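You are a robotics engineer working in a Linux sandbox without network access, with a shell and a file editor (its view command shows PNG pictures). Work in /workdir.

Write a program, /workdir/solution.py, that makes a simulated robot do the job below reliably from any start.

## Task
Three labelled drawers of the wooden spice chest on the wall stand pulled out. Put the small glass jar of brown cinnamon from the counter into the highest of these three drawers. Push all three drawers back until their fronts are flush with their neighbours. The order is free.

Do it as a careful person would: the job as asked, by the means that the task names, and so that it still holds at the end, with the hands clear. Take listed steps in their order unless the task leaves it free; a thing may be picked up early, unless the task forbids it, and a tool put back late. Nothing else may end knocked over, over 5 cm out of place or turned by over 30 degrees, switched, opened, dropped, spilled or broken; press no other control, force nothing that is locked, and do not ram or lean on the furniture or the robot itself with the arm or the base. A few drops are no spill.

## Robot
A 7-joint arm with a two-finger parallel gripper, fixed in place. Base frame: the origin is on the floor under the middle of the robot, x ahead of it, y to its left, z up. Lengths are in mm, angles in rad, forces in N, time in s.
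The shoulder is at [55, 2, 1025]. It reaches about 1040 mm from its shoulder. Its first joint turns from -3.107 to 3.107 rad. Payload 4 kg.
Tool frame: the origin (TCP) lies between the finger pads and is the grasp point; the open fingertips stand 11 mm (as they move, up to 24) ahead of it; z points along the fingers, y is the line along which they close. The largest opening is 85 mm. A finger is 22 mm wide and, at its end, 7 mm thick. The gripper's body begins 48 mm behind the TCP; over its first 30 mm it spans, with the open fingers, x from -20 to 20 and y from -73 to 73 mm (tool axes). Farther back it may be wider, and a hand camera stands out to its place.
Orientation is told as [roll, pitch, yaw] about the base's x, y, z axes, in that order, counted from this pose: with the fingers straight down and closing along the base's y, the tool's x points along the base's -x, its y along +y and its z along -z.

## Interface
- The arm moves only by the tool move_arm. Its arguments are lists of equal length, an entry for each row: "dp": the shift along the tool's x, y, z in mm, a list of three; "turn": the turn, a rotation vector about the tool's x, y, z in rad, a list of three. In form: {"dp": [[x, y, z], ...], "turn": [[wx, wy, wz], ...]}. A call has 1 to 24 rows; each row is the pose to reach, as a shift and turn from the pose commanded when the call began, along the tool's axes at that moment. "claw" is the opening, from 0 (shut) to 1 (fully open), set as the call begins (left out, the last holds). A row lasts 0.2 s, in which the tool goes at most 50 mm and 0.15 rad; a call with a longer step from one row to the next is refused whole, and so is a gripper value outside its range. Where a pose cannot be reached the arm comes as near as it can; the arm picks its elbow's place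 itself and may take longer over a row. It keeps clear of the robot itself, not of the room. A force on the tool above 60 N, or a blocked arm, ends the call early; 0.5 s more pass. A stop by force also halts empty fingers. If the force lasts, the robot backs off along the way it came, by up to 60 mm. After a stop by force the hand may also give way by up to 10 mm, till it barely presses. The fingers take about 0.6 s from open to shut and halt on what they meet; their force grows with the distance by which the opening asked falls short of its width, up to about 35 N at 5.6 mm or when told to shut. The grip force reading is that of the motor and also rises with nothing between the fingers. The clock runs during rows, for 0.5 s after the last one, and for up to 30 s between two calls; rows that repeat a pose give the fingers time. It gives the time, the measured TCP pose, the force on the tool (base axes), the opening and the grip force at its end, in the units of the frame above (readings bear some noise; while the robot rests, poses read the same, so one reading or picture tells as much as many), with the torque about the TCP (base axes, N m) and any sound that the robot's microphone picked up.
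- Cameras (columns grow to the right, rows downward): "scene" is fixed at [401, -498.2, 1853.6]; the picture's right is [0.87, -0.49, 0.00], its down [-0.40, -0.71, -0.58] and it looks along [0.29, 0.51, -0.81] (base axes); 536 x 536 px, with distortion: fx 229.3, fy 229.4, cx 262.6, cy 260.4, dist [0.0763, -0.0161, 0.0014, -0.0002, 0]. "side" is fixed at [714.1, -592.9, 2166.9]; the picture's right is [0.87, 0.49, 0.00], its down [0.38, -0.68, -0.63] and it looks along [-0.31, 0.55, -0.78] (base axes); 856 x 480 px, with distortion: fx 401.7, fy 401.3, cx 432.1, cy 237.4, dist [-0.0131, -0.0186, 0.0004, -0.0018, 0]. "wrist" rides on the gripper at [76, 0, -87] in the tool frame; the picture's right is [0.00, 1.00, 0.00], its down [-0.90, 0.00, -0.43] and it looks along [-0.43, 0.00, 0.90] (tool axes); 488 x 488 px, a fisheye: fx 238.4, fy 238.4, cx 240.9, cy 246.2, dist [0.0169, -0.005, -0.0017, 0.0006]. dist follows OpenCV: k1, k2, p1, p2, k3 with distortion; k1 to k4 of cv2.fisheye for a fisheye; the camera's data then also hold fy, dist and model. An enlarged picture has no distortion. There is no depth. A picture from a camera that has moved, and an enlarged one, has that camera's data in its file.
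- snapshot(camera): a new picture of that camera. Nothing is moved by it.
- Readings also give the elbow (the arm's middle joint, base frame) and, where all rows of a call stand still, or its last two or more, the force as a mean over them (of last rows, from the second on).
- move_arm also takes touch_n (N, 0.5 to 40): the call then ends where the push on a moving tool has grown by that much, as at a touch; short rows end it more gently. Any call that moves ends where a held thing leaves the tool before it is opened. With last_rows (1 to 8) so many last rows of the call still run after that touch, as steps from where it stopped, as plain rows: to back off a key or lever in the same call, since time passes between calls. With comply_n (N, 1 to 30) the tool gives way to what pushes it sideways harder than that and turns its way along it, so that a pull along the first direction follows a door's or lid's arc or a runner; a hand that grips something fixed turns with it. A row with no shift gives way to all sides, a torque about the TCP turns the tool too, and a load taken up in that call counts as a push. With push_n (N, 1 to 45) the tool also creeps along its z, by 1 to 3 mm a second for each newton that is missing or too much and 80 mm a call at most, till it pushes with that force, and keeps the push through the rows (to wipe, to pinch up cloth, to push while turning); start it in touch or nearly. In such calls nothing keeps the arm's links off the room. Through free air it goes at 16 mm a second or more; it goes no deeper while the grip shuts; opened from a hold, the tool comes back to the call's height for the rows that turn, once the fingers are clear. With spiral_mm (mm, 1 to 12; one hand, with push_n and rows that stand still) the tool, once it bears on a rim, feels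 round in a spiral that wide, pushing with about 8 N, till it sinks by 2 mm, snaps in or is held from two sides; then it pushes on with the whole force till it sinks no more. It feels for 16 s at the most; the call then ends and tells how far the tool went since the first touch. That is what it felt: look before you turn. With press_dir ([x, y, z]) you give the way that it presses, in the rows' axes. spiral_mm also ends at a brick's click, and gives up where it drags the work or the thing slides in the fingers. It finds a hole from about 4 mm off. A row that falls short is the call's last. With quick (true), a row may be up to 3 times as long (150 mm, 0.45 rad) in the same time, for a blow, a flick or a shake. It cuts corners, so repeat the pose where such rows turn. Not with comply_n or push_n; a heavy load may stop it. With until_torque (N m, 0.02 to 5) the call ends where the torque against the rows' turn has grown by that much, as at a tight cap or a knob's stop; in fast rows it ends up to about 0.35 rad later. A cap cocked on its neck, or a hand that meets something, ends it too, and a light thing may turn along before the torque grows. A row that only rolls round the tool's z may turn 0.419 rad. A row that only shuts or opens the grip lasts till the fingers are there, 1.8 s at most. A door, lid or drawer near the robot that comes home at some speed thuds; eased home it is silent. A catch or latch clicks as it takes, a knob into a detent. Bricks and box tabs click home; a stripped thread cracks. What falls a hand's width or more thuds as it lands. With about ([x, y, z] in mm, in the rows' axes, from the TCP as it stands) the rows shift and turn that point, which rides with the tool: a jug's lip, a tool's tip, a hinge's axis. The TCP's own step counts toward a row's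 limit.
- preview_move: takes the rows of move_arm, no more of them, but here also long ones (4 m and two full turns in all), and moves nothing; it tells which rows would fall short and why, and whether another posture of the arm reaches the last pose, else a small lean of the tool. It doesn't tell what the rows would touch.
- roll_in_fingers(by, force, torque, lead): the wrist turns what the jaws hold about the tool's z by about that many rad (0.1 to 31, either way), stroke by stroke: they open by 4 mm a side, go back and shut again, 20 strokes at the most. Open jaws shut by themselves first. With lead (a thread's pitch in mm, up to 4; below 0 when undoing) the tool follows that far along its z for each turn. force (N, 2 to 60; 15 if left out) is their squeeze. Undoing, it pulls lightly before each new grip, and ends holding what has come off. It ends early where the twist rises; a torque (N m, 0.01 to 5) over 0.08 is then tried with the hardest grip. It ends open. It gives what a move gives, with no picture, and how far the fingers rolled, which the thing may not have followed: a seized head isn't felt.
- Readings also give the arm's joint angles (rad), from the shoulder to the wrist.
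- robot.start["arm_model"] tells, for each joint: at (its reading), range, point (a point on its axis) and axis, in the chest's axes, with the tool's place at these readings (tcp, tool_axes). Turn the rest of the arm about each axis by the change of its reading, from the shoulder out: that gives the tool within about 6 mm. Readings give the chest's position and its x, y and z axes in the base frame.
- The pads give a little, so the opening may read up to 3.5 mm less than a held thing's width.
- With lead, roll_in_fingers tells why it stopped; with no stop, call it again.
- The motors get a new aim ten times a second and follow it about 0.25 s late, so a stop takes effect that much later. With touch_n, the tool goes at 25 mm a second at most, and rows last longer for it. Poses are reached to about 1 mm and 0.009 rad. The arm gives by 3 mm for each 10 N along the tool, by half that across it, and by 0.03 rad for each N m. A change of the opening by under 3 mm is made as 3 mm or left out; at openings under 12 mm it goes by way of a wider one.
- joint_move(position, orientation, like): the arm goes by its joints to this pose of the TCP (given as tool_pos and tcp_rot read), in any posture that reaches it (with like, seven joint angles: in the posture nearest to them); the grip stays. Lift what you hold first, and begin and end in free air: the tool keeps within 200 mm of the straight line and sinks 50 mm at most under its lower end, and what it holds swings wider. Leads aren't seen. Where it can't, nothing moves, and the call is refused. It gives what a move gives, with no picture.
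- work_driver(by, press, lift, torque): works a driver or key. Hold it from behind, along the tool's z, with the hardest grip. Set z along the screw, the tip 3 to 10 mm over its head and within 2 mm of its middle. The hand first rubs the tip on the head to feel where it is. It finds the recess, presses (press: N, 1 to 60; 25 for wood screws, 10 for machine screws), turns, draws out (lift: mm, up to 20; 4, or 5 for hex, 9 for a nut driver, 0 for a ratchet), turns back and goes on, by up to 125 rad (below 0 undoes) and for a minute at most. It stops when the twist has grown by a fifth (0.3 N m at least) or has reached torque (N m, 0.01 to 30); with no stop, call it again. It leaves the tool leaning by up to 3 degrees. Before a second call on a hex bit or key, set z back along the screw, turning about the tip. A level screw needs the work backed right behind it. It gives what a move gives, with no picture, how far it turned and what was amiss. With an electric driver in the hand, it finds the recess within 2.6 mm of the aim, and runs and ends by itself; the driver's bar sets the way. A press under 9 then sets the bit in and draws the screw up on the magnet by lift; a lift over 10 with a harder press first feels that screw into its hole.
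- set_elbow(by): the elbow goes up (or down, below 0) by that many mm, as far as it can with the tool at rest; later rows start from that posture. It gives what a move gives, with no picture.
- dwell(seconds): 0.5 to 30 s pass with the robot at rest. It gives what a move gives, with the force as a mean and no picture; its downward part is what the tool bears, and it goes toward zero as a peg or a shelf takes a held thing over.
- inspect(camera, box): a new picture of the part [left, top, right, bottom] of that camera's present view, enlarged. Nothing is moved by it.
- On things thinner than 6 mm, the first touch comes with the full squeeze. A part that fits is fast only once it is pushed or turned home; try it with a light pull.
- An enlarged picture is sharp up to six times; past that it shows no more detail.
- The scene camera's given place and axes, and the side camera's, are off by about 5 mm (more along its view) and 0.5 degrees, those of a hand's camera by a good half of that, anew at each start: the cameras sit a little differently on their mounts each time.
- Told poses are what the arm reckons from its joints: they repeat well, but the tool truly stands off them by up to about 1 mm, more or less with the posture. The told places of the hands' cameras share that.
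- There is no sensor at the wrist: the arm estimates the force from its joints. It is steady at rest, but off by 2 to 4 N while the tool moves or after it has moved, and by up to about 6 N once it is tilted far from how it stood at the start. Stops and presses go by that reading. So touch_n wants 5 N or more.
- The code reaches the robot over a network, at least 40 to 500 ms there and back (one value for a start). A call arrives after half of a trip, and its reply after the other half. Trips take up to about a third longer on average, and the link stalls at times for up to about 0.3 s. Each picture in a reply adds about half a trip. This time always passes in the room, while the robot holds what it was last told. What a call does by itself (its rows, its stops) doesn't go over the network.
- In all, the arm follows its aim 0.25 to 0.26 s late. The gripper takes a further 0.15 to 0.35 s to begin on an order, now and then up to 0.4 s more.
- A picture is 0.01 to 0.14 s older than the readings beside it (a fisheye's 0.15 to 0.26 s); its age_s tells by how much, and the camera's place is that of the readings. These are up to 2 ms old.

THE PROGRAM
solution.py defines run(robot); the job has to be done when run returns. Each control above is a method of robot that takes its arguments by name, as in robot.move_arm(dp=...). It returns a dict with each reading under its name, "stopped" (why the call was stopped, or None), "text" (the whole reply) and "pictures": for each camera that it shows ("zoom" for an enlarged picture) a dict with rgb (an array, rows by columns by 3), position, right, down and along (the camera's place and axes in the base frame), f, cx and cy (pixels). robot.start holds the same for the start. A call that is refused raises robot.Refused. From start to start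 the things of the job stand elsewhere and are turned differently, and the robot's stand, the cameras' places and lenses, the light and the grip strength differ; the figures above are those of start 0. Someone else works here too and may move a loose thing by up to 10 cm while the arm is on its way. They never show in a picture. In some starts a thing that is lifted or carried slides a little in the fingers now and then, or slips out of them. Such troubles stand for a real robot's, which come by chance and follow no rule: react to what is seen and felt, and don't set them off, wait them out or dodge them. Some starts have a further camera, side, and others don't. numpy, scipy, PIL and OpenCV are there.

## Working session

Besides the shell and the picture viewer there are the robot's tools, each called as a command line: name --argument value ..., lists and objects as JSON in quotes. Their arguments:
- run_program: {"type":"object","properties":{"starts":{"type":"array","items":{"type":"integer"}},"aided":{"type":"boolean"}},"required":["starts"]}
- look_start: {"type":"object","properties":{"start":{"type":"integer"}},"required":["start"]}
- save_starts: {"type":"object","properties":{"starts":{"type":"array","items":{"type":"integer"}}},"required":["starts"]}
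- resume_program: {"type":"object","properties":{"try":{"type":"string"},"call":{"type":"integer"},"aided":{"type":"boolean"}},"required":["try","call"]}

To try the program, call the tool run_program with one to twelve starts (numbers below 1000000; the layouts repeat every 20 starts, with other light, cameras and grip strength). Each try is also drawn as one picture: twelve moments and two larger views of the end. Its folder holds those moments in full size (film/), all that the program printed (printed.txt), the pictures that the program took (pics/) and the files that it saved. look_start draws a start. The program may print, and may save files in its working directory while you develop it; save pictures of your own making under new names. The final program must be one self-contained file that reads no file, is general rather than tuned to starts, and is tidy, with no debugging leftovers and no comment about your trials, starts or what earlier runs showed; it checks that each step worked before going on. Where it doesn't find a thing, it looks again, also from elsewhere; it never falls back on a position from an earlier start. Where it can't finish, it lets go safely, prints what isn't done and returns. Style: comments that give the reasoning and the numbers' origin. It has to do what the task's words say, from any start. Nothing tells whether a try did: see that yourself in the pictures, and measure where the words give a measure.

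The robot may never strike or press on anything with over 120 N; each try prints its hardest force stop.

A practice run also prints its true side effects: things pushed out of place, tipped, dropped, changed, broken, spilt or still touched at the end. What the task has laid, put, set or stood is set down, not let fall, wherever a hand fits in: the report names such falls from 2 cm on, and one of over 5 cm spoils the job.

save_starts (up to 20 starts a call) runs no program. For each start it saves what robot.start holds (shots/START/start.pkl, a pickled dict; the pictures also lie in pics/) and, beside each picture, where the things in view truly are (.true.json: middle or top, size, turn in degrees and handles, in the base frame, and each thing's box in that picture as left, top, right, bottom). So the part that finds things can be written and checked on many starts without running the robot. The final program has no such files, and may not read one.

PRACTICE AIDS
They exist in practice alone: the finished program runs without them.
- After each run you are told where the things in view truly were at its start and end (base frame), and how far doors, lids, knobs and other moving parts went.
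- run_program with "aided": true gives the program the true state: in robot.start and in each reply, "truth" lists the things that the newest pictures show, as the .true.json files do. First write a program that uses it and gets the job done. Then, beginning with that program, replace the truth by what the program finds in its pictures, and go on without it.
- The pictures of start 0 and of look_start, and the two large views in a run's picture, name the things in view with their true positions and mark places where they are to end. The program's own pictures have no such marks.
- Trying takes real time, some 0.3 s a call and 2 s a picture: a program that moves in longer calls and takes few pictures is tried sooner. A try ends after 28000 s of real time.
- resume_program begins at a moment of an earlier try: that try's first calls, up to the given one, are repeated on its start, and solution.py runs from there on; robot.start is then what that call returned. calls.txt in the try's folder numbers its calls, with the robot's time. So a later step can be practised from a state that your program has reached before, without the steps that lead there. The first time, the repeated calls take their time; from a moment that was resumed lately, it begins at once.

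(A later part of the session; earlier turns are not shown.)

run_program --starts '[500,501,502,503,504,505,506,507,508,509]'

```text
start 500: the program ran to its end; ended at 179 s after 112 calls; force stops 0; side effects: none; picture: runs/030_start500/film.png
truly, at the start (base frame, mm): cinnamon jar middle [449.0, -414.0, 909.0], turned 128.0 degrees; cinnamon drawer middle [450.0, 485.0, 1290.0], slid to 120.0 (shut 0.0, open 125.0); sugar drawer middle [690.0, 301.0, 1182.0], slid to 80.0 (shut 0.0, open 125.0); walnut drawer middle [570.0, 393.0, 1074.0], slid to 100.0 (shut 0.0, open 125.0); sugar cube middle [677.0, 319.0, 1161.0], turned -39.0 degrees; walnut middle [584.0, 386.0, 1062.0], turned -43.0 degrees
truly, at the end (base frame, mm): cinnamon jar middle [548.0, 584.0, 1305.0], turned -137.0 degrees; cinnamon drawer middle [534.0, 570.0, 1290.0], slid to -0.0 (shut 0.0, open 125.0); sugar drawer middle [747.0, 358.0, 1182.0], slid to -0.0 (shut 0.0, open 125.0); walnut drawer middle [641.0, 464.0, 1074.0], slid to 0.0 (shut 0.0, open 125.0); mahlab drawer middle [747.0, 358.0, 1290.0], slid to 0.0 (shut 0.0, open 125.0); aniseed drawer middle [641.0, 464.0, 1290.0], slid to 0.0 (shut 0.0, open 125.0); sage drawer middle [641.0, 464.0, 1182.0], slid to 0.0 (shut 0.0, open 125.0); sugar cube middle [734.0, 376.0, 1161.0], turned -39.0 degrees; soap drawer middle [853.0, 252.0, 1290.0], slid to 0.0 (shut 0.0, open 125.0); sugar cube middle [753.0, 396.0, 1161.0], turned -25.0 degrees
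truly, parts that move: cinnamon drawer slides from 0 (shut) to 125 (open) mm: 120 at the start, -0 to 120 on the way, -0 at the end; sugar drawer slides from 0 (shut) to 125 (open) mm: 80 at the start, -0 to 80 on the way, -0 at the end; walnut drawer slides from 0 (shut) to 125 (open) mm: 100 at the start, -0 to 100 on the way, 0 at the end; aniseed drawer slides from 0 (shut) to 125 (open) mm: 0 at the start, 0 to 0 on the way, 0 at the end; sage drawer slides from 0 (shut) to 125 (open) mm: 0 at the start, 0 to 0 on the way, 0 at the end; mahlab drawer slides from 0 (shut) to 125 (open) mm: 0 at the start, 0 to 0 on the way, 0 at the end; linden drawer slides from 0 (shut) to 125 (open) mm: 0 at the start, 0 to 0 on the way, 0 at the end; garlic drawer slides from 0 (shut) to 125 (open) mm: 0 at the start, 0 to 0 on the way, 0 at the end
The jar stands in the highest drawer, and the three drawers are flush.

start 501: the program ran to its end; ended at 170 s after 87 calls; force stops 0; side effects: none; picture: runs/030_start501/film.png
truly, at the start (base frame, mm): cinnamon jar middle [-14.0, -518.0, 909.0], turned -110.0 degrees; cinnamon drawer middle [411.0, 175.0, 1290.0], slid to 120.0 (shut 0.0, open 125.0); sugar drawer middle [451.0, -125.0, 1182.0], slid to 80.0 (shut 0.0, open 125.0); walnut drawer middle [431.0, 25.0, 1074.0], slid to 100.0 (shut 0.0, open 125.0); sugar cube middle [454.0, -103.0, 1161.0], turned -84.0 degrees; sugar cube middle [456.0, -72.0, 1161.0], turned -102.0 degrees; bay leaf drawer middle [531.0, -125.0, 1074.0], slid to 0.0 (shut 0.0, open 125.0); walnut middle [436.0, 10.0, 1062.0], turned -88.0 degrees; tea drawer middle [531.0, -275.0, 1182.0], slid to -0.0 (shut 0.0, open 125.0); clove drawer middle [531.0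, -275.0, 1074.0], slid to 0.0 (shut 0.0, open 125.0); walnut middle [488.0, 11.0, 1062.0], turned -107.0 degrees; mahlab drawer middle [531.0, -125.0, 1290.0], slid to 0.0 (shut 0.0, open 125.0); walnut middle [437.0, 66.0, 1062.0], turned -103.0 degrees; soap drawer middle [531.0, -275.0, 1290.0], slid to 0.0 (shut 0.0, open 125.0); sage drawer middle [531.0, 25.0, 1182.0], slid to 0.0 (shut 0.0, open 125.0); aniseed drawer middle [531.0, 25.0, 1290.0], slid to 0.0 (shut 0.0, open 125.0)
truly, at the end (base frame, mm): cinnamon jar middle [553.0, 175.0, 1305.0], turned -43.0 degrees; cinnamon drawer middle [531.0, 175.0, 1290.0], slid to -0.0 (shut 0.0, open 125.0); sugar drawer middle [531.0, -125.0, 1182.0], slid to -0.0 (shut 0.0, open 125.0); walnut drawer middle [531.0, 25.0, 1074.0], slid to -0.0 (shut 0.0, open 125.0); aniseed drawer middle [531.0, 25.0, 1290.0], slid to 0.0 (shut 0.0, open 125.0); mahlab drawer middle [531.0, -125.0, 1290.0], slid to 0.0 (shut 0.0, open 125.0); sage drawer middle [531.0, 25.0, 1182.0], slid to 0.0 (shut 0.0, open 125.0); sugar cube middle [536.0, -72.0, 1161.0], turned -102.0 degrees; sugar cube middle [534.0, -103.0, 1161.0], turned -84.0 degrees; bay leaf drawer middle [531.0, -125.0, 1074.0], slid to 0.0 (shut 0.0, open 125.0); soap drawer middle [531.0, -275.0, 1290.0], slid to 0.0 (shut 0.0, open 125.0); walnut middle [536.0, 10.0, 1062.0], turned -88.0 degrees; linden drawer middle [531.0, 175.0, 1182.0], slid to 0.0 (shut 0.0, open 125.0); tea drawer middle [531.0, -275.0, 1182.0], slid to -0.0 (shut 0.0, open 125.0); walnut middle [537.0, 66.0, 1062.0], turned -103.0 degrees
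truly, parts that move: cinnamon drawer slides from 0 (shut) to 125 (open) mm: 120 at the start, -0 to 120 on the way, -0 at the end; sugar drawer slides from 0 (shut) to 125 (open) mm: 80 at the start, -0 to 80 on the way, -0 at the end; walnut drawer slides from 0 (shut) to 125 (open) mm: 100 at the start, -0 to 100 on the way, -0 at the end; bay leaf drawer slides from 0 (shut) to 125 (open) mm: 0 at the start, 0 to 0 on the way, 0 at the end; tea drawer slides from 0 (shut) to 125 (open) mm: -0 at the start, -0 to -0 on the way, -0 at the end; clove drawer slides from 0 (shut) to 125 (open) mm: 0 at the start, 0 to 0 on the way, 0 at the end; mahlab drawer slides from 0 (shut) to 125 (open) mm: 0 at the start, 0 to 0 on the way, 0 at the end; soap drawer slides from 0 (shut) to 125 (open) mm: 0 at the start, 0 to 0 on the way, 0 at the end
The jar stands in the highest drawer, and the three drawers are flush.

start 502: the program ran to its end; ended at 177 s after 100 calls; force stops 0; side effects: none; picture: runs/030_start502/film.png
truly, at the start (base frame, mm): cinnamon jar middle [483.0, -357.0, 909.0], turned 166.0 degrees; cinnamon drawer middle [308.0, 626.0, 1290.0], slid to 120.0 (shut 0.0, open 125.0); sugar drawer middle [549.0, 443.0, 1182.0], slid to 80.0 (shut 0.0, open 125.0); walnut drawer middle [428.0, 534.0, 1074.0], slid to 100.0 (shut 0.0, open 125.0); flour bowl middle [670.0, -175.0, 894.0], turned 135.0 degrees; chestnut middle [396.0, -339.0, 877.0], turned 135.0 degrees; dough mixer hook middle [870.0, 35.0, 970.0], turned to 0.0 degrees (shut 0.0, open 360.0); dough mixer head middle [923.0, -18.0, 1101.0], turned to -0.0 degrees (shut 0.0, open 55.0); mixer bowl middle [873.0, 32.0, 936.0], turned 135.0 degrees
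truly, at the end (base frame, mm): cinnamon jar middle [408.0, 727.0, 1305.0], turned -101.0 degrees; cinnamon drawer middle [393.0, 711.0, 1290.0], slid to -0.0 (shut 0.0, open 125.0); sugar drawer middle [605.0, 499.0, 1182.0], slid to -0.0 (shut 0.0, open 125.0); walnut drawer middle [499.0, 605.0, 1074.0], slid to -0.0 (shut 0.0, open 125.0); sage drawer middle [499.0, 605.0, 1182.0], slid to 0.0 (shut 0.0, open 125.0); aniseed drawer middle [499.0, 605.0, 1290.0], slid to 0.0 (shut 0.0, open 125.0); mahlab drawer middle [605.0, 499.0, 1290.0], slid to 0.0 (shut 0.0, open 125.0); bay leaf drawer middle [605.0, 499.0, 1074.0], slid to 0.0 (shut 0.0, open 125.0); walnut middle [513.0, 599.0, 1062.0], turned -43.0 degrees; linden drawer middle [393.0, 711.0, 1182.0], slid to 0.0 (shut 0.0, open 125.0); tea drawer middle [711.0, 393.0, 1182.0], slid to -0.0 (shut 0.0, open 125.0); soap drawer middle [711.0, 393.0, 1290.0], slid to 0.0 (shut 0.0, open 125.0); garlic drawer middle [393.0, 711.0, 1074.0], slid to 0.0 (shut 0.0, open 125.0); clove drawer middle [711.0, 393.0, 1074.0], slid to 0.0 (shut 0.0, open 125.0)
truly, parts that move: cinnamon drawer slides from 0 (shut) to 125 (open) mm: 120 at the start, -0 to 120.3 on the way, -0 at the end; sugar drawer slides from 0 (shut) to 125 (open) mm: 80 at the start, -0 to 80 on the way, -0 at the end; walnut drawer slides from 0 (shut) to 125 (open) mm: 100 at the start, -0 to 100 on the way, -0 at the end; dough mixer hook turns from 0 (shut) to 360 (open) degrees: 0 at the start, 0 to 0 on the way, 0 at the end; dough mixer head turns from 0 (shut) to 55 (open) degrees: -0 at the start, -0 to -0 on the way, -0 at the end; linden drawer slides from 0 (shut) to 125 (open) mm: 0 at the start, 0 to 0 on the way, 0 at the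 end; sage drawer slides from 0 (shut) to 125 (open) mm: 0 at the start, 0 to 0 on the way, 0 at the end; garlic drawer slides from 0 (shut) to 125 (open) mm: 0 at the start, 0 to 0 on the way, 0 at the end
The jar stands in the highest drawer, and the three drawers are flush.

start 503: the program ran to its end; ended at 158 s after 89 calls; force stops 0; side effects: none; picture: runs/030_start503/film.png
truly, at the start (base frame, mm): cinnamon jar middle [21.0, -613.0, 909.0], turned -66.0 degrees; cinnamon drawer middle [461.0, 125.0, 1290.0], slid to 120.0 (shut 0.0, open 125.0); sugar drawer middle [501.0, -175.0, 1182.0], slid to 80.0 (shut 0.0, open 125.0); walnut drawer middle [481.0, -25.0, 1074.0], slid to 100.0 (shut 0.0, open 125.0); sugar cube middle [504.0, -153.0, 1161.0], turned -84.0 degrees; tea drawer middle [581.0, -325.0, 1182.0], slid to -0.0 (shut 0.0, open 125.0); clove drawer middle [581.0, -325.0, 1074.0], slid to 0.0 (shut 0.0, open 125.0); sugar cube middle [506.0, -122.0, 1161.0], turned -102.0 degrees; bay leaf drawer middle [581.0, -175.0, 1074.0], slid to 0.0 (shut 0.0, open 125.0); soap drawer middle [581.0, -325.0, 1290.0], slid to 0.0 (shut 0.0, open 125.0); mahlab drawer middle [581.0, -175.0, 1290.0], slid to 0.0 (shut 0.0, open 125.0); walnut middle [486.0, -40.0, 1062.0], turned -88.0 degrees; walnut middle [538.0, -39.0, 1062.0], turned -107.0 degrees; walnut middle [487.0, 16.0, 1062.0], turned -103.0 degrees; sage drawer middle [581.0, -25.0, 1182.0], slid to 0.0 (shut 0.0, open 125.0); walnut middle [537.0, 12.0, 1062.0], turned -99.0 degrees
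truly, at the end (base frame, mm): cinnamon jar middle [603.0, 127.0, 1305.0], turned 36.0 degrees; cinnamon drawer middle [581.0, 125.0, 1290.0], slid to -0.0 (shut 0.0, open 125.0); sugar drawer middle [581.0, -175.0, 1182.0], slid to -0.0 (shut 0.0, open 125.0); walnut drawer middle [581.0, -25.0, 1074.0], slid to -0.0 (shut 0.0, open 125.0); aniseed drawer middle [581.0, -25.0, 1290.0], slid to 0.0 (shut 0.0, open 125.0); mahlab drawer middle [581.0, -175.0, 1290.0], slid to 0.0 (shut 0.0, open 125.0); sage drawer middle [581.0, -25.0, 1182.0], slid to 0.0 (shut 0.0, open 125.0); sugar cube middle [586.0, -122.0, 1161.0], turned -102.0 degrees; sugar cube middle [584.0, -153.0, 1161.0], turned -84.0 degrees; soap drawer middle [581.0, -325.0, 1290.0], slid to 0.0 (shut 0.0, open 125.0)
truly, parts that move: cinnamon drawer slides from 0 (shut) to 125 (open) mm: 120 at the start, -0 to 120 on the way, -0 at the end; sugar drawer slides from 0 (shut) to 125 (open) mm: 80 at the start, -0 to 80 on the way, -0 at the end; walnut drawer slides from 0 (shut) to 125 (open) mm: 100 at the start, -0 to 100 on the way, -0 at the end; tea drawer slides from 0 (shut) to 125 (open) mm: -0 at the start, -0 to -0 on the way, -0 at the end; clove drawer slides from 0 (shut) to 125 (open) mm: 0 at the start, 0 to 0 on the way, 0 at the end; bay leaf drawer slides from 0 (shut) to 125 (open) mm: 0 at the start, 0 to 0 on the way, 0 at the end; soap drawer slides from 0 (shut) to 125 (open) mm: 0 at the start, 0 to 0 on the way, 0 at the end; mahlab drawer slides from 0 (shut) to 125 (open) mm: 0 at the start, 0 to 0 on the way, 0 at the end
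The jar stands in the highest drawer, and the three drawers are flush.

start 504: the program ran to its end; ended at 157 s after 95 calls; force stops 0; side effects: none; picture: runs/030_start504/film.png
truly, at the start (base frame, mm): cinnamon jar middle [32.0, -710.0, 909.0], turned 51.0 degrees; cinnamon drawer middle [511.0, 175.0, 1290.0], slid to 120.0 (shut 0.0, open 125.0); sugar drawer middle [551.0, -125.0, 1182.0], slid to 80.0 (shut 0.0, open 125.0); walnut drawer middle [531.0, 25.0, 1074.0], slid to 100.0 (shut 0.0, open 125.0); walnut middle [536.0, 10.0, 1062.0], turned -88.0 degrees; walnut middle [537.0, 66.0, 1062.0], turned -103.0 degrees; walnut middle [588.0, 11.0, 1062.0], turned -107.0 degrees; sage drawer middle [631.0, 25.0, 1182.0], slid to 0.0 (shut 0.0, open 125.0); bay leaf drawer middle [631.0, -125.0, 1074.0], slid to 0.0 (shut 0.0, open 125.0); aniseed drawer middle [631.0, 25.0, 1290.0], slid to 0.0 (shut 0.0, open 125.0); mahlab drawer middle [631.0, -125.0, 1290.0], slid to 0.0 (shut 0.0, open 125.0); linden drawer middle [631.0, 175.0, 1182.0], slid to 0.0 (shut 0.0, open 125.0); garlic drawer middle [631.0, 175.0, 1074.0], slid to 0.0 (shut 0.0, open 125.0); tea drawer middle [631.0, -275.0, 1182.0], slid to -0.0 (shut 0.0, open 125.0); clove drawer middle [631.0, -275.0, 1074.0], slid to 0.0 (shut 0.0, open 125.0); soap drawer middle [631.0, -275.0, 1290.0], slid to 0.0 (shut 0.0, open 125.0)
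truly, at the end (base frame, mm): cinnamon jar middle [656.0, 177.0, 1305.0], turned 151.0 degrees; cinnamon drawer middle [631.0, 175.0, 1290.0], slid to -0.0 (shut 0.0, open 125.0); sugar drawer middle [631.0, -125.0, 1182.0], slid to -0.0 (shut 0.0, open 125.0); walnut drawer middle [631.0, 25.0, 1074.0], slid to -0.0 (shut 0.0, open 125.0); aniseed drawer middle [631.0, 25.0, 1290.0], slid to 0.0 (shut 0.0, open 125.0); mahlab drawer middle [631.0, -125.0, 1290.0], slid to 0.0 (shut 0.0, open 125.0); sage drawer middle [631.0, 25.0, 1182.0], slid to 0.0 (shut 0.0, open 125.0); soap drawer middle [631.0, -275.0, 1290.0], slid to 0.0 (shut 0.0, open 125.0)
truly, parts that move: cinnamon drawer slides from 0 (shut) to 125 (open) mm: 120 at the start, -0 to 120 on the way, -0 at the end; sugar drawer slides from 0 (shut) to 125 (open) mm: 80 at the start, -0 to 80 on the way, -0 at the end; walnut drawer slides from 0 (shut) to 125 (open) mm: 100 at the start, -0 to 100 on the way, -0 at the end; sage drawer slides from 0 (shut) to 125 (open) mm: 0 at the start, 0 to 0 on the way, 0 at the end; bay leaf drawer slides from 0 (shut) to 125 (open) mm: 0 at the start, 0 to 0 on the way, 0 at the end; aniseed drawer slides from 0 (shut) to 125 (open) mm: 0 at the start, 0 to 0 on the way, 0 at the end; mahlab drawer slides from 0 (shut) to 125 (open) mm: 0 at the start, 0 to 0 on the way, 0 at the end; linden drawer slides from 0 (shut) to 125 (open) mm: 0 at the start, 0 to 0 on the way, 0 at the end
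The jar stands in the highest drawer, and the three drawers are flush.

start 505: the program ran to its end; ended at 162 s after 85 calls; force stops 0; side effects: none; picture: runs/030_start505/film.png
truly, at the start (base frame, mm): cinnamon jar middle [203.0, -529.0, 909.0], turned 167.0 degrees; cinnamon drawer middle [461.0, 125.0, 1290.0], slid to 120.0 (shut 0.0, open 125.0); sugar drawer middle [501.0, -175.0, 1182.0], slid to 80.0 (shut 0.0, open 125.0); walnut drawer middle [481.0, -25.0, 1074.0], slid to 100.0 (shut 0.0, open 125.0); sugar cube middle [506.0, -122.0, 1161.0], turned -102.0 degrees; tea drawer middle [581.0, -325.0, 1182.0], slid to -0.0 (shut 0.0, open 125.0); clove drawer middle [581.0, -325.0, 1074.0], slid to 0.0 (shut 0.0, open 125.0); bay leaf drawer middle [581.0, -175.0, 1074.0], slid to 0.0 (shut 0.0, open 125.0); soap drawer middle [581.0, -325.0, 1290.0], slid to 0.0 (shut 0.0, open 125.0); walnut middle [486.0, -40.0, 1062.0], turned -88.0 degrees; mahlab drawer middle [581.0, -175.0, 1290.0], slid to 0.0 (shut 0.0, open 125.0); walnut middle [487.0, 16.0, 1062.0], turned -103.0 degrees; sage drawer middle [581.0, -25.0, 1182.0], slid to 0.0 (shut 0.0, open 125.0); walnut middle [537.0, 12.0, 1062.0], turned -99.0 degrees; aniseed drawer middle [581.0, -25.0, 1290.0], slid to 0.0 (shut 0.0, open 125.0); linden drawer middle [581.0, 125.0, 1182.0], slid to 0.0 (shut 0.0, open 125.0)
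truly, at the end (base frame, mm): cinnamon jar middle [602.0, 118.0, 1305.0], turned -139.0 degrees; cinnamon drawer middle [581.0, 125.0, 1290.0], slid to -0.0 (shut 0.0, open 125.0); sugar drawer middle [581.0, -175.0, 1182.0], slid to -0.0 (shut 0.0, open 125.0); walnut drawer middle [581.0, -25.0, 1074.0], slid to -0.0 (shut 0.0, open 125.0); aniseed drawer middle [581.0, -25.0, 1290.0], slid to 0.0 (shut 0.0, open 125.0); mahlab drawer middle [581.0, -175.0, 1290.0], slid to 0.0 (shut 0.0, open 125.0); sage drawer middle [581.0, -25.0, 1182.0], slid to 0.0 (shut 0.0, open 125.0); sugar cube middle [586.0, -122.0, 1161.0], turned -102.0 degrees; soap drawer middle [581.0, -325.0, 1290.0], slid to 0.0 (shut 0.0, open 125.0)
truly, parts that move: cinnamon drawer slides from 0 (shut) to 125 (open) mm: 120 at the start, -0 to 120 on the way, -0 at the end; sugar drawer slides from 0 (shut) to 125 (open) mm: 80 at the start, -0 to 80 on the way, -0 at the end; walnut drawer slides from 0 (shut) to 125 (open) mm: 100 at the start, -0 to 100 on the way, -0 at the end; tea drawer slides from 0 (shut) to 125 (open) mm: -0 at the start, -0 to -0 on the way, -0 at the end; clove drawer slides from 0 (shut) to 125 (open) mm: 0 at the start, 0 to 0 on the way, 0 at the end; bay leaf drawer slides from 0 (shut) to 125 (open) mm: 0 at the start, 0 to 0 on the way, 0 at the end; soap drawer slides from 0 (shut) to 125 (open) mm: 0 at the start, 0 to 0 on the way, 0 at the end; mahlab drawer slides from 0 (shut) to 125 (open) mm: 0 at the start, 0 to 0 on the way, 0 at the end
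The jar stands in the highest drawer, and the three drawers are flush.

start 506: the program ran to its end; ended at 170 s after 91 calls; force stops 0; side effects: none; picture: runs/030_start506/film.png
truly, at the start (base frame, mm): cinnamon jar middle [617.0, -436.0, 909.0], turned -56.0 degrees; cinnamon drawer middle [450.0, 485.0, 1290.0], slid to 120.0 (shut 0.0, open 125.0); sugar drawer middle [690.0, 301.0, 1182.0], slid to 80.0 (shut 0.0, open 125.0); walnut drawer middle [570.0, 393.0, 1074.0], slid to 100.0 (shut 0.0, open 125.0); sugar cube middle [677.0, 319.0, 1161.0], turned -39.0 degrees
truly, at the end (base frame, mm): cinnamon jar middle [547.0, 585.0, 1305.0], turned 40.0 degrees; cinnamon drawer middle [534.0, 570.0, 1290.0], slid to -0.0 (shut 0.0, open 125.0); sugar drawer middle [747.0, 358.0, 1182.0], slid to -0.0 (shut 0.0, open 125.0); walnut drawer middle [641.0, 464.0, 1074.0], slid to -0.0 (shut 0.0, open 125.0); aniseed drawer middle [641.0, 464.0, 1290.0], slid to 0.0 (shut 0.0, open 125.0); mahlab drawer middle [747.0, 358.0, 1290.0], slid to 0.0 (shut 0.0, open 125.0); sage drawer middle [641.0, 464.0, 1182.0], slid to 0.0 (shut 0.0, open 125.0); sugar cube middle [734.0, 376.0, 1161.0], turned -39.0 degrees; soap drawer middle [853.0, 252.0, 1290.0], slid to 0.0 (shut 0.0, open 125.0)
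truly, parts that move: cinnamon drawer slides from 0 (shut) to 125 (open) mm: 120 at the start, -0 to 120.2 on the way, -0 at the end; sugar drawer slides from 0 (shut) to 125 (open) mm: 80 at the start, -0 to 80 on the way, -0 at the end; walnut drawer slides from 0 (shut) to 125 (open) mm: 100 at the start, -0 to 100 on the way, -0 at the end; sage drawer slides from 0 (shut) to 125 (open) mm: 0 at the start, 0 to 0 on the way, 0 at the end; aniseed drawer slides from 0 (shut) to 125 (open) mm: 0 at the start, 0 to 0 on the way, 0 at the end; linden drawer slides from 0 (shut) to 125 (open) mm: 0 at the start, 0 to 0 on the way, 0 at the end; mahlab drawer slides from 0 (shut) to 125 (open) mm: 0 at the start, 0 to 0 on the way, 0 at the end; garlic drawer slides from 0 (shut) to 125 (open) mm: 0 at the start, 0 to 0 on the way, 0 at the end
The jar stands in the highest drawer, and the three drawers are flush.

start 507: the program ran to its end; ended at 192 s after 90 calls; force stops 0; side effects: none; picture: runs/030_start507/film.png
truly, at the start (base frame, mm): cinnamon jar middle [704.0, -104.0, 909.0], turned 139.0 degrees; cinnamon drawer middle [450.0, 556.0, 1290.0], slid to 120.0 (shut 0.0, open 125.0); sugar drawer middle [690.0, 372.0, 1182.0], slid to 80.0 (shut 0.0, open 125.0); walnut drawer middle [570.0, 464.0, 1074.0], slid to 100.0 (shut 0.0, open 125.0)
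truly, at the end (base frame, mm): cinnamon jar middle [545.0, 654.0, 1305.0], turned -167.0 degrees; cinnamon drawer middle [534.0, 641.0, 1290.0], slid to -0.0 (shut 0.0, open 125.0); sugar drawer middle [747.0, 428.0, 1182.0], slid to -0.0 (shut 0.0, open 125.0); walnut drawer middle [641.0, 534.0, 1074.0], slid to -0.0 (shut 0.0, open 125.0); aniseed drawer middle [641.0, 534.0, 1290.0], slid to 0.0 (shut 0.0, open 125.0); mahlab drawer middle [747.0, 428.0, 1290.0], slid to 0.0 (shut 0.0, open 125.0); sage drawer middle [641.0, 534.0, 1182.0], slid to 0.0 (shut 0.0, open 125.0); sugar cube middle [713.0, 470.0, 1161.0], turned -57.0 degrees; sugar cube middle [734.0, 446.0, 1161.0], turned -39.0 degrees; bay leaf drawer middle [747.0, 428.0, 1074.0], slid to 0.0 (shut 0.0, open 125.0)
truly, parts that move: cinnamon drawer slides from 0 (shut) to 125 (open) mm: 120 at the start, -0 to 120 on the way, -0 at the end; sugar drawer slides from 0 (shut) to 125 (open) mm: 80 at the start, -0 to 80 on the way, -0 at the end; walnut drawer slides from 0 (shut) to 125 (open) mm: 100 at the start, -0 to 100 on the way, -0 at the end; aniseed drawer slides from 0 (shut) to 125 (open) mm: 0 at the start, 0 to 0 on the way, 0 at the end; sage drawer slides from 0 (shut) to 125 (open) mm: 0 at the start, 0 to 0 on the way, 0 at the end; linden drawer slides from 0 (shut) to 125 (open) mm: 0 at the start, 0 to 0 on the way, 0 at the end; mahlab drawer slides from 0 (shut) to 125 (open) mm: 0 at the start, 0 to 0 on the way, 0 at the end; soap drawer slides from 0 (shut) to 125 (open) mm: 0 at the start, 0 to 0 on the way, 0 at the end
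The jar stands in the highest drawer, and the three drawers are flush.

start 508: the program ran to its end; ended at 162 s after 108 calls; force stops 0; side effects: none; picture: runs/030_start508/film.png
truly, at the start (base frame, mm): cinnamon jar middle [-13.0, -566.0, 909.0], turned 160.0 degrees; cinnamon drawer middle [411.0, 75.0, 1290.0], slid to 120.0 (shut 0.0, open 125.0); sugar drawer middle [451.0, -225.0, 1182.0], slid to 80.0 (shut 0.0, open 125.0); walnut drawer middle [431.0, -75.0, 1074.0], slid to 100.0 (shut 0.0, open 125.0); linden drawer middle [531.0, 75.0, 1182.0], slid to 0.0 (shut 0.0, open 125.0); garlic drawer middle [531.0, 75.0, 1074.0], slid to 0.0 (shut 0.0, open 125.0); walnut middle [437.0, -34.0, 1062.0], turned -103.0 degrees; walnut middle [487.0, -38.0, 1062.0], turned -99.0 degrees; walnut middle [436.0, -90.0, 1062.0], turned -88.0 degrees; sage drawer middle [531.0, -75.0, 1182.0], slid to 0.0 (shut 0.0, open 125.0); walnut middle [488.0, -89.0, 1062.0], turned -107.0 degrees; aniseed drawer middle [531.0, -75.0, 1290.0], slid to 0.0 (shut 0.0, open 125.0); sugar cube middle [456.0, -172.0, 1161.0], turned -102.0 degrees
truly, at the end (base frame, mm): cinnamon jar middle [552.0, 78.0, 1305.0], turned -90.0 degrees; cinnamon drawer middle [531.0, 75.0, 1290.0], slid to -0.0 (shut 0.0, open 125.0); sugar drawer middle [531.0, -225.0, 1182.0], slid to -0.0 (shut 0.0, open 125.0); walnut drawer middle [531.0, -75.0, 1074.0], slid to -0.0 (shut 0.0, open 125.0); aniseed drawer middle [531.0, -75.0, 1290.0], slid to 0.0 (shut 0.0, open 125.0); mahlab drawer middle [531.0, -225.0, 1290.0], slid to 0.0 (shut 0.0, open 125.0); sage drawer middle [531.0, -75.0, 1182.0], slid to 0.0 (shut 0.0, open 125.0); sugar cube middle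 [536.0, -172.0, 1161.0], turned -102.0 degrees; sugar cube middle [534.0, -203.0, 1161.0], turned -84.0 degrees; soap drawer middle [531.0, -375.0, 1290.0], slid to 0.0 (shut 0.0, open 125.0); sugar cube middle [566.0, -174.0, 1161.0], turned -73.0 degrees
truly, parts that move: cinnamon drawer slides from 0 (shut) to 125 (open) mm: 120 at the start, -0 to 120 on the way, -0 at the end; sugar drawer slides from 0 (shut) to 125 (open) mm: 80 at the start, -0 to 80 on the way, -0 at the end; walnut drawer slides from 0 (shut) to 125 (open) mm: 100 at the start, -0 to 100 on the way, -0 at the end; linden drawer slides from 0 (shut) to 125 (open) mm: 0 at the start, 0 to 0 on the way, 0 at the end; garlic drawer slides from 0 (shut) to 125 (open) mm: 0 at the start, 0 to 0 on the way, 0 at the end; sage drawer slides from 0 (shut) to 125 (open) mm: 0 at the start, 0 to 0 on the way, 0 at the end; aniseed drawer slides from 0 (shut) to 125 (open) mm: 0 at the start, 0 to 0 on the way, 0 at the end; mahlab drawer slides from 0 (shut) to 125 (open) mm: 0 at the start, 0 to 0 on the way, 0 at the end
The jar stands in the highest drawer, and the three drawers are flush.

start 509: the program ran to its end; ended at 189 s after 91 calls; force stops 0; side effects: none; picture: runs/030_start509/film.png
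truly, at the start (base frame, mm): cinnamon jar middle [54.0, -680.0, 909.0], turned 162.0 degrees; cinnamon drawer middle [611.0, 175.0, 1290.0], slid to 120.0 (shut 0.0, open 125.0); sugar drawer middle [651.0, -125.0, 1182.0], slid to 80.0 (shut 0.0, open 125.0); walnut drawer middle [631.0, 25.0, 1074.0], slid to 100.0 (shut 0.0, open 125.0); walnut middle [636.0, 10.0, 1062.0], turned -88.0 degrees; walnut middle [637.0, 66.0, 1062.0], turned -103.0 degrees; walnut middle [688.0, 11.0, 1062.0], turned -107.0 degrees; sage drawer middle [731.0, 25.0, 1182.0], slid to 0.0 (shut 0.0, open 125.0); bay leaf drawer middle [731.0, -125.0, 1074.0], slid to 0.0 (shut 0.0, open 125.0); aniseed drawer middle [731.0, 25.0, 1290.0], slid to 0.0 (shut 0.0, open 125.0); mahlab drawer middle [731.0, -125.0, 1290.0], slid to 0.0 (shut 0.0, open 125.0); linden drawer middle [731.0, 175.0, 1182.0], slid to 0.0 (shut 0.0, open 125.0); garlic drawer middle [731.0, 175.0, 1074.0], slid to 0.0 (shut 0.0, open 125.0); tea drawer middle [731.0, -275.0, 1182.0], slid to -0.0 (shut 0.0, open 125.0); clove drawer middle [731.0, -275.0, 1074.0], slid to 0.0 (shut 0.0, open 125.0)
truly, at the end (base frame, mm): cinnamon jar middle [750.0, 174.0, 1305.0], turned -107.0 degrees; cinnamon drawer middle [731.0, 175.0, 1290.0], slid to -0.0 (shut 0.0, open 125.0); sugar drawer middle [731.0, -125.0, 1182.0], slid to -0.0 (shut 0.0, open 125.0); walnut drawer middle [731.0, 25.0, 1074.0], slid to -0.0 (shut 0.0, open 125.0); aniseed drawer middle [731.0, 25.0, 1290.0], slid to 0.0 (shut 0.0, open 125.0); mahlab drawer middle [731.0, -125.0, 1290.0], slid to 0.0 (shut 0.0, open 125.0); sage drawer middle [731.0, 25.0, 1182.0], slid to 0.0 (shut 0.0, open 125.0); soap drawer middle [731.0, -275.0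, 1290.0], slid to 0.0 (shut 0.0, open 125.0)
truly, parts that move: cinnamon drawer slides from 0 (shut) to 125 (open) mm: 120 at the start, -0 to 120 on the way, -0 at the end; sugar drawer slides from 0 (shut) to 125 (open) mm: 80 at the start, -0 to 80 on the way, -0 at the end; walnut drawer slides from 0 (shut) to 125 (open) mm: 100 at the start, -0 to 100 on the way, -0 at the end; sage drawer slides from 0 (shut) to 125 (open) mm: 0 at the start, 0 to 0 on the way, 0 at the end; bay leaf drawer slides from 0 (shut) to 125 (open) mm: 0 at the start, 0 to 0 on the way, 0 at the end; aniseed drawer slides from 0 (shut) to 125 (open) mm: 0 at the start, 0 to 0 on the way, 0 at the end; mahlab drawer slides from 0 (shut) to 125 (open) mm: 0 at the start, 0 to 0 on the way, 0 at the end; linden drawer slides from 0 (shut) to 125 (open) mm: 0 at the start, 0 to 0 on the way, 0 at the end
The jar stands in the highest drawer, and the three drawers are flush.
```

```bash
cd /workdir && cp solution.py dev/good5.py && cat dev/slides.py | head -40
```

```text
import sys, glob, json, os
sys.path.insert(0, 'dev')
import numpy as np, cv2
from main import *
CAM_AXES = np.array([[0,1,0],[-0.90,0,-0.43],[-0.43,0,0.90]]); CAM_AXES = unit(CAM_AXES)
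def load(f):
    p = json.load(open(f)); p['rgb'] = cv2.imread(f[:-5]+'.png')[..., ::-1]; return p
for run in sys.argv[1:]:
  for d in sorted(glob.glob(f'runs/{run}_start*')):
    out = []
    for f in sorted(glob.glob(d + '/pics/*_wrist.json')):
        v = View(load(f))
        R = v.axes.T @ CAM_AXES
        pos = v.position - R @ CAMERA
        axis = R @ JAR_AXIS
        if axis[2] < 0.9: continue
        r = find_lid(v, pos + axis * GRIP_DEPTH, axis, 55, (0.68, 1.15))
        if r is None: continue
        c, size = r
        lid = v.position + (c - v.position) / size
        off = lid - pos
        out.append((int(os.path.basename(f)[:3]), round(pos[2]), round(off @ axis), round(np.linalg.norm(off - axis * (off @ axis)))))
    # from the grip on
    k = [i for i, o in enumerate(out) if o[1] < 940]
    out = out[k[-1]:] if k else out
    print(os.path.basename(d), ' '.join(f'{z}:{h}/{s}' for n, z, h, s in out))
```

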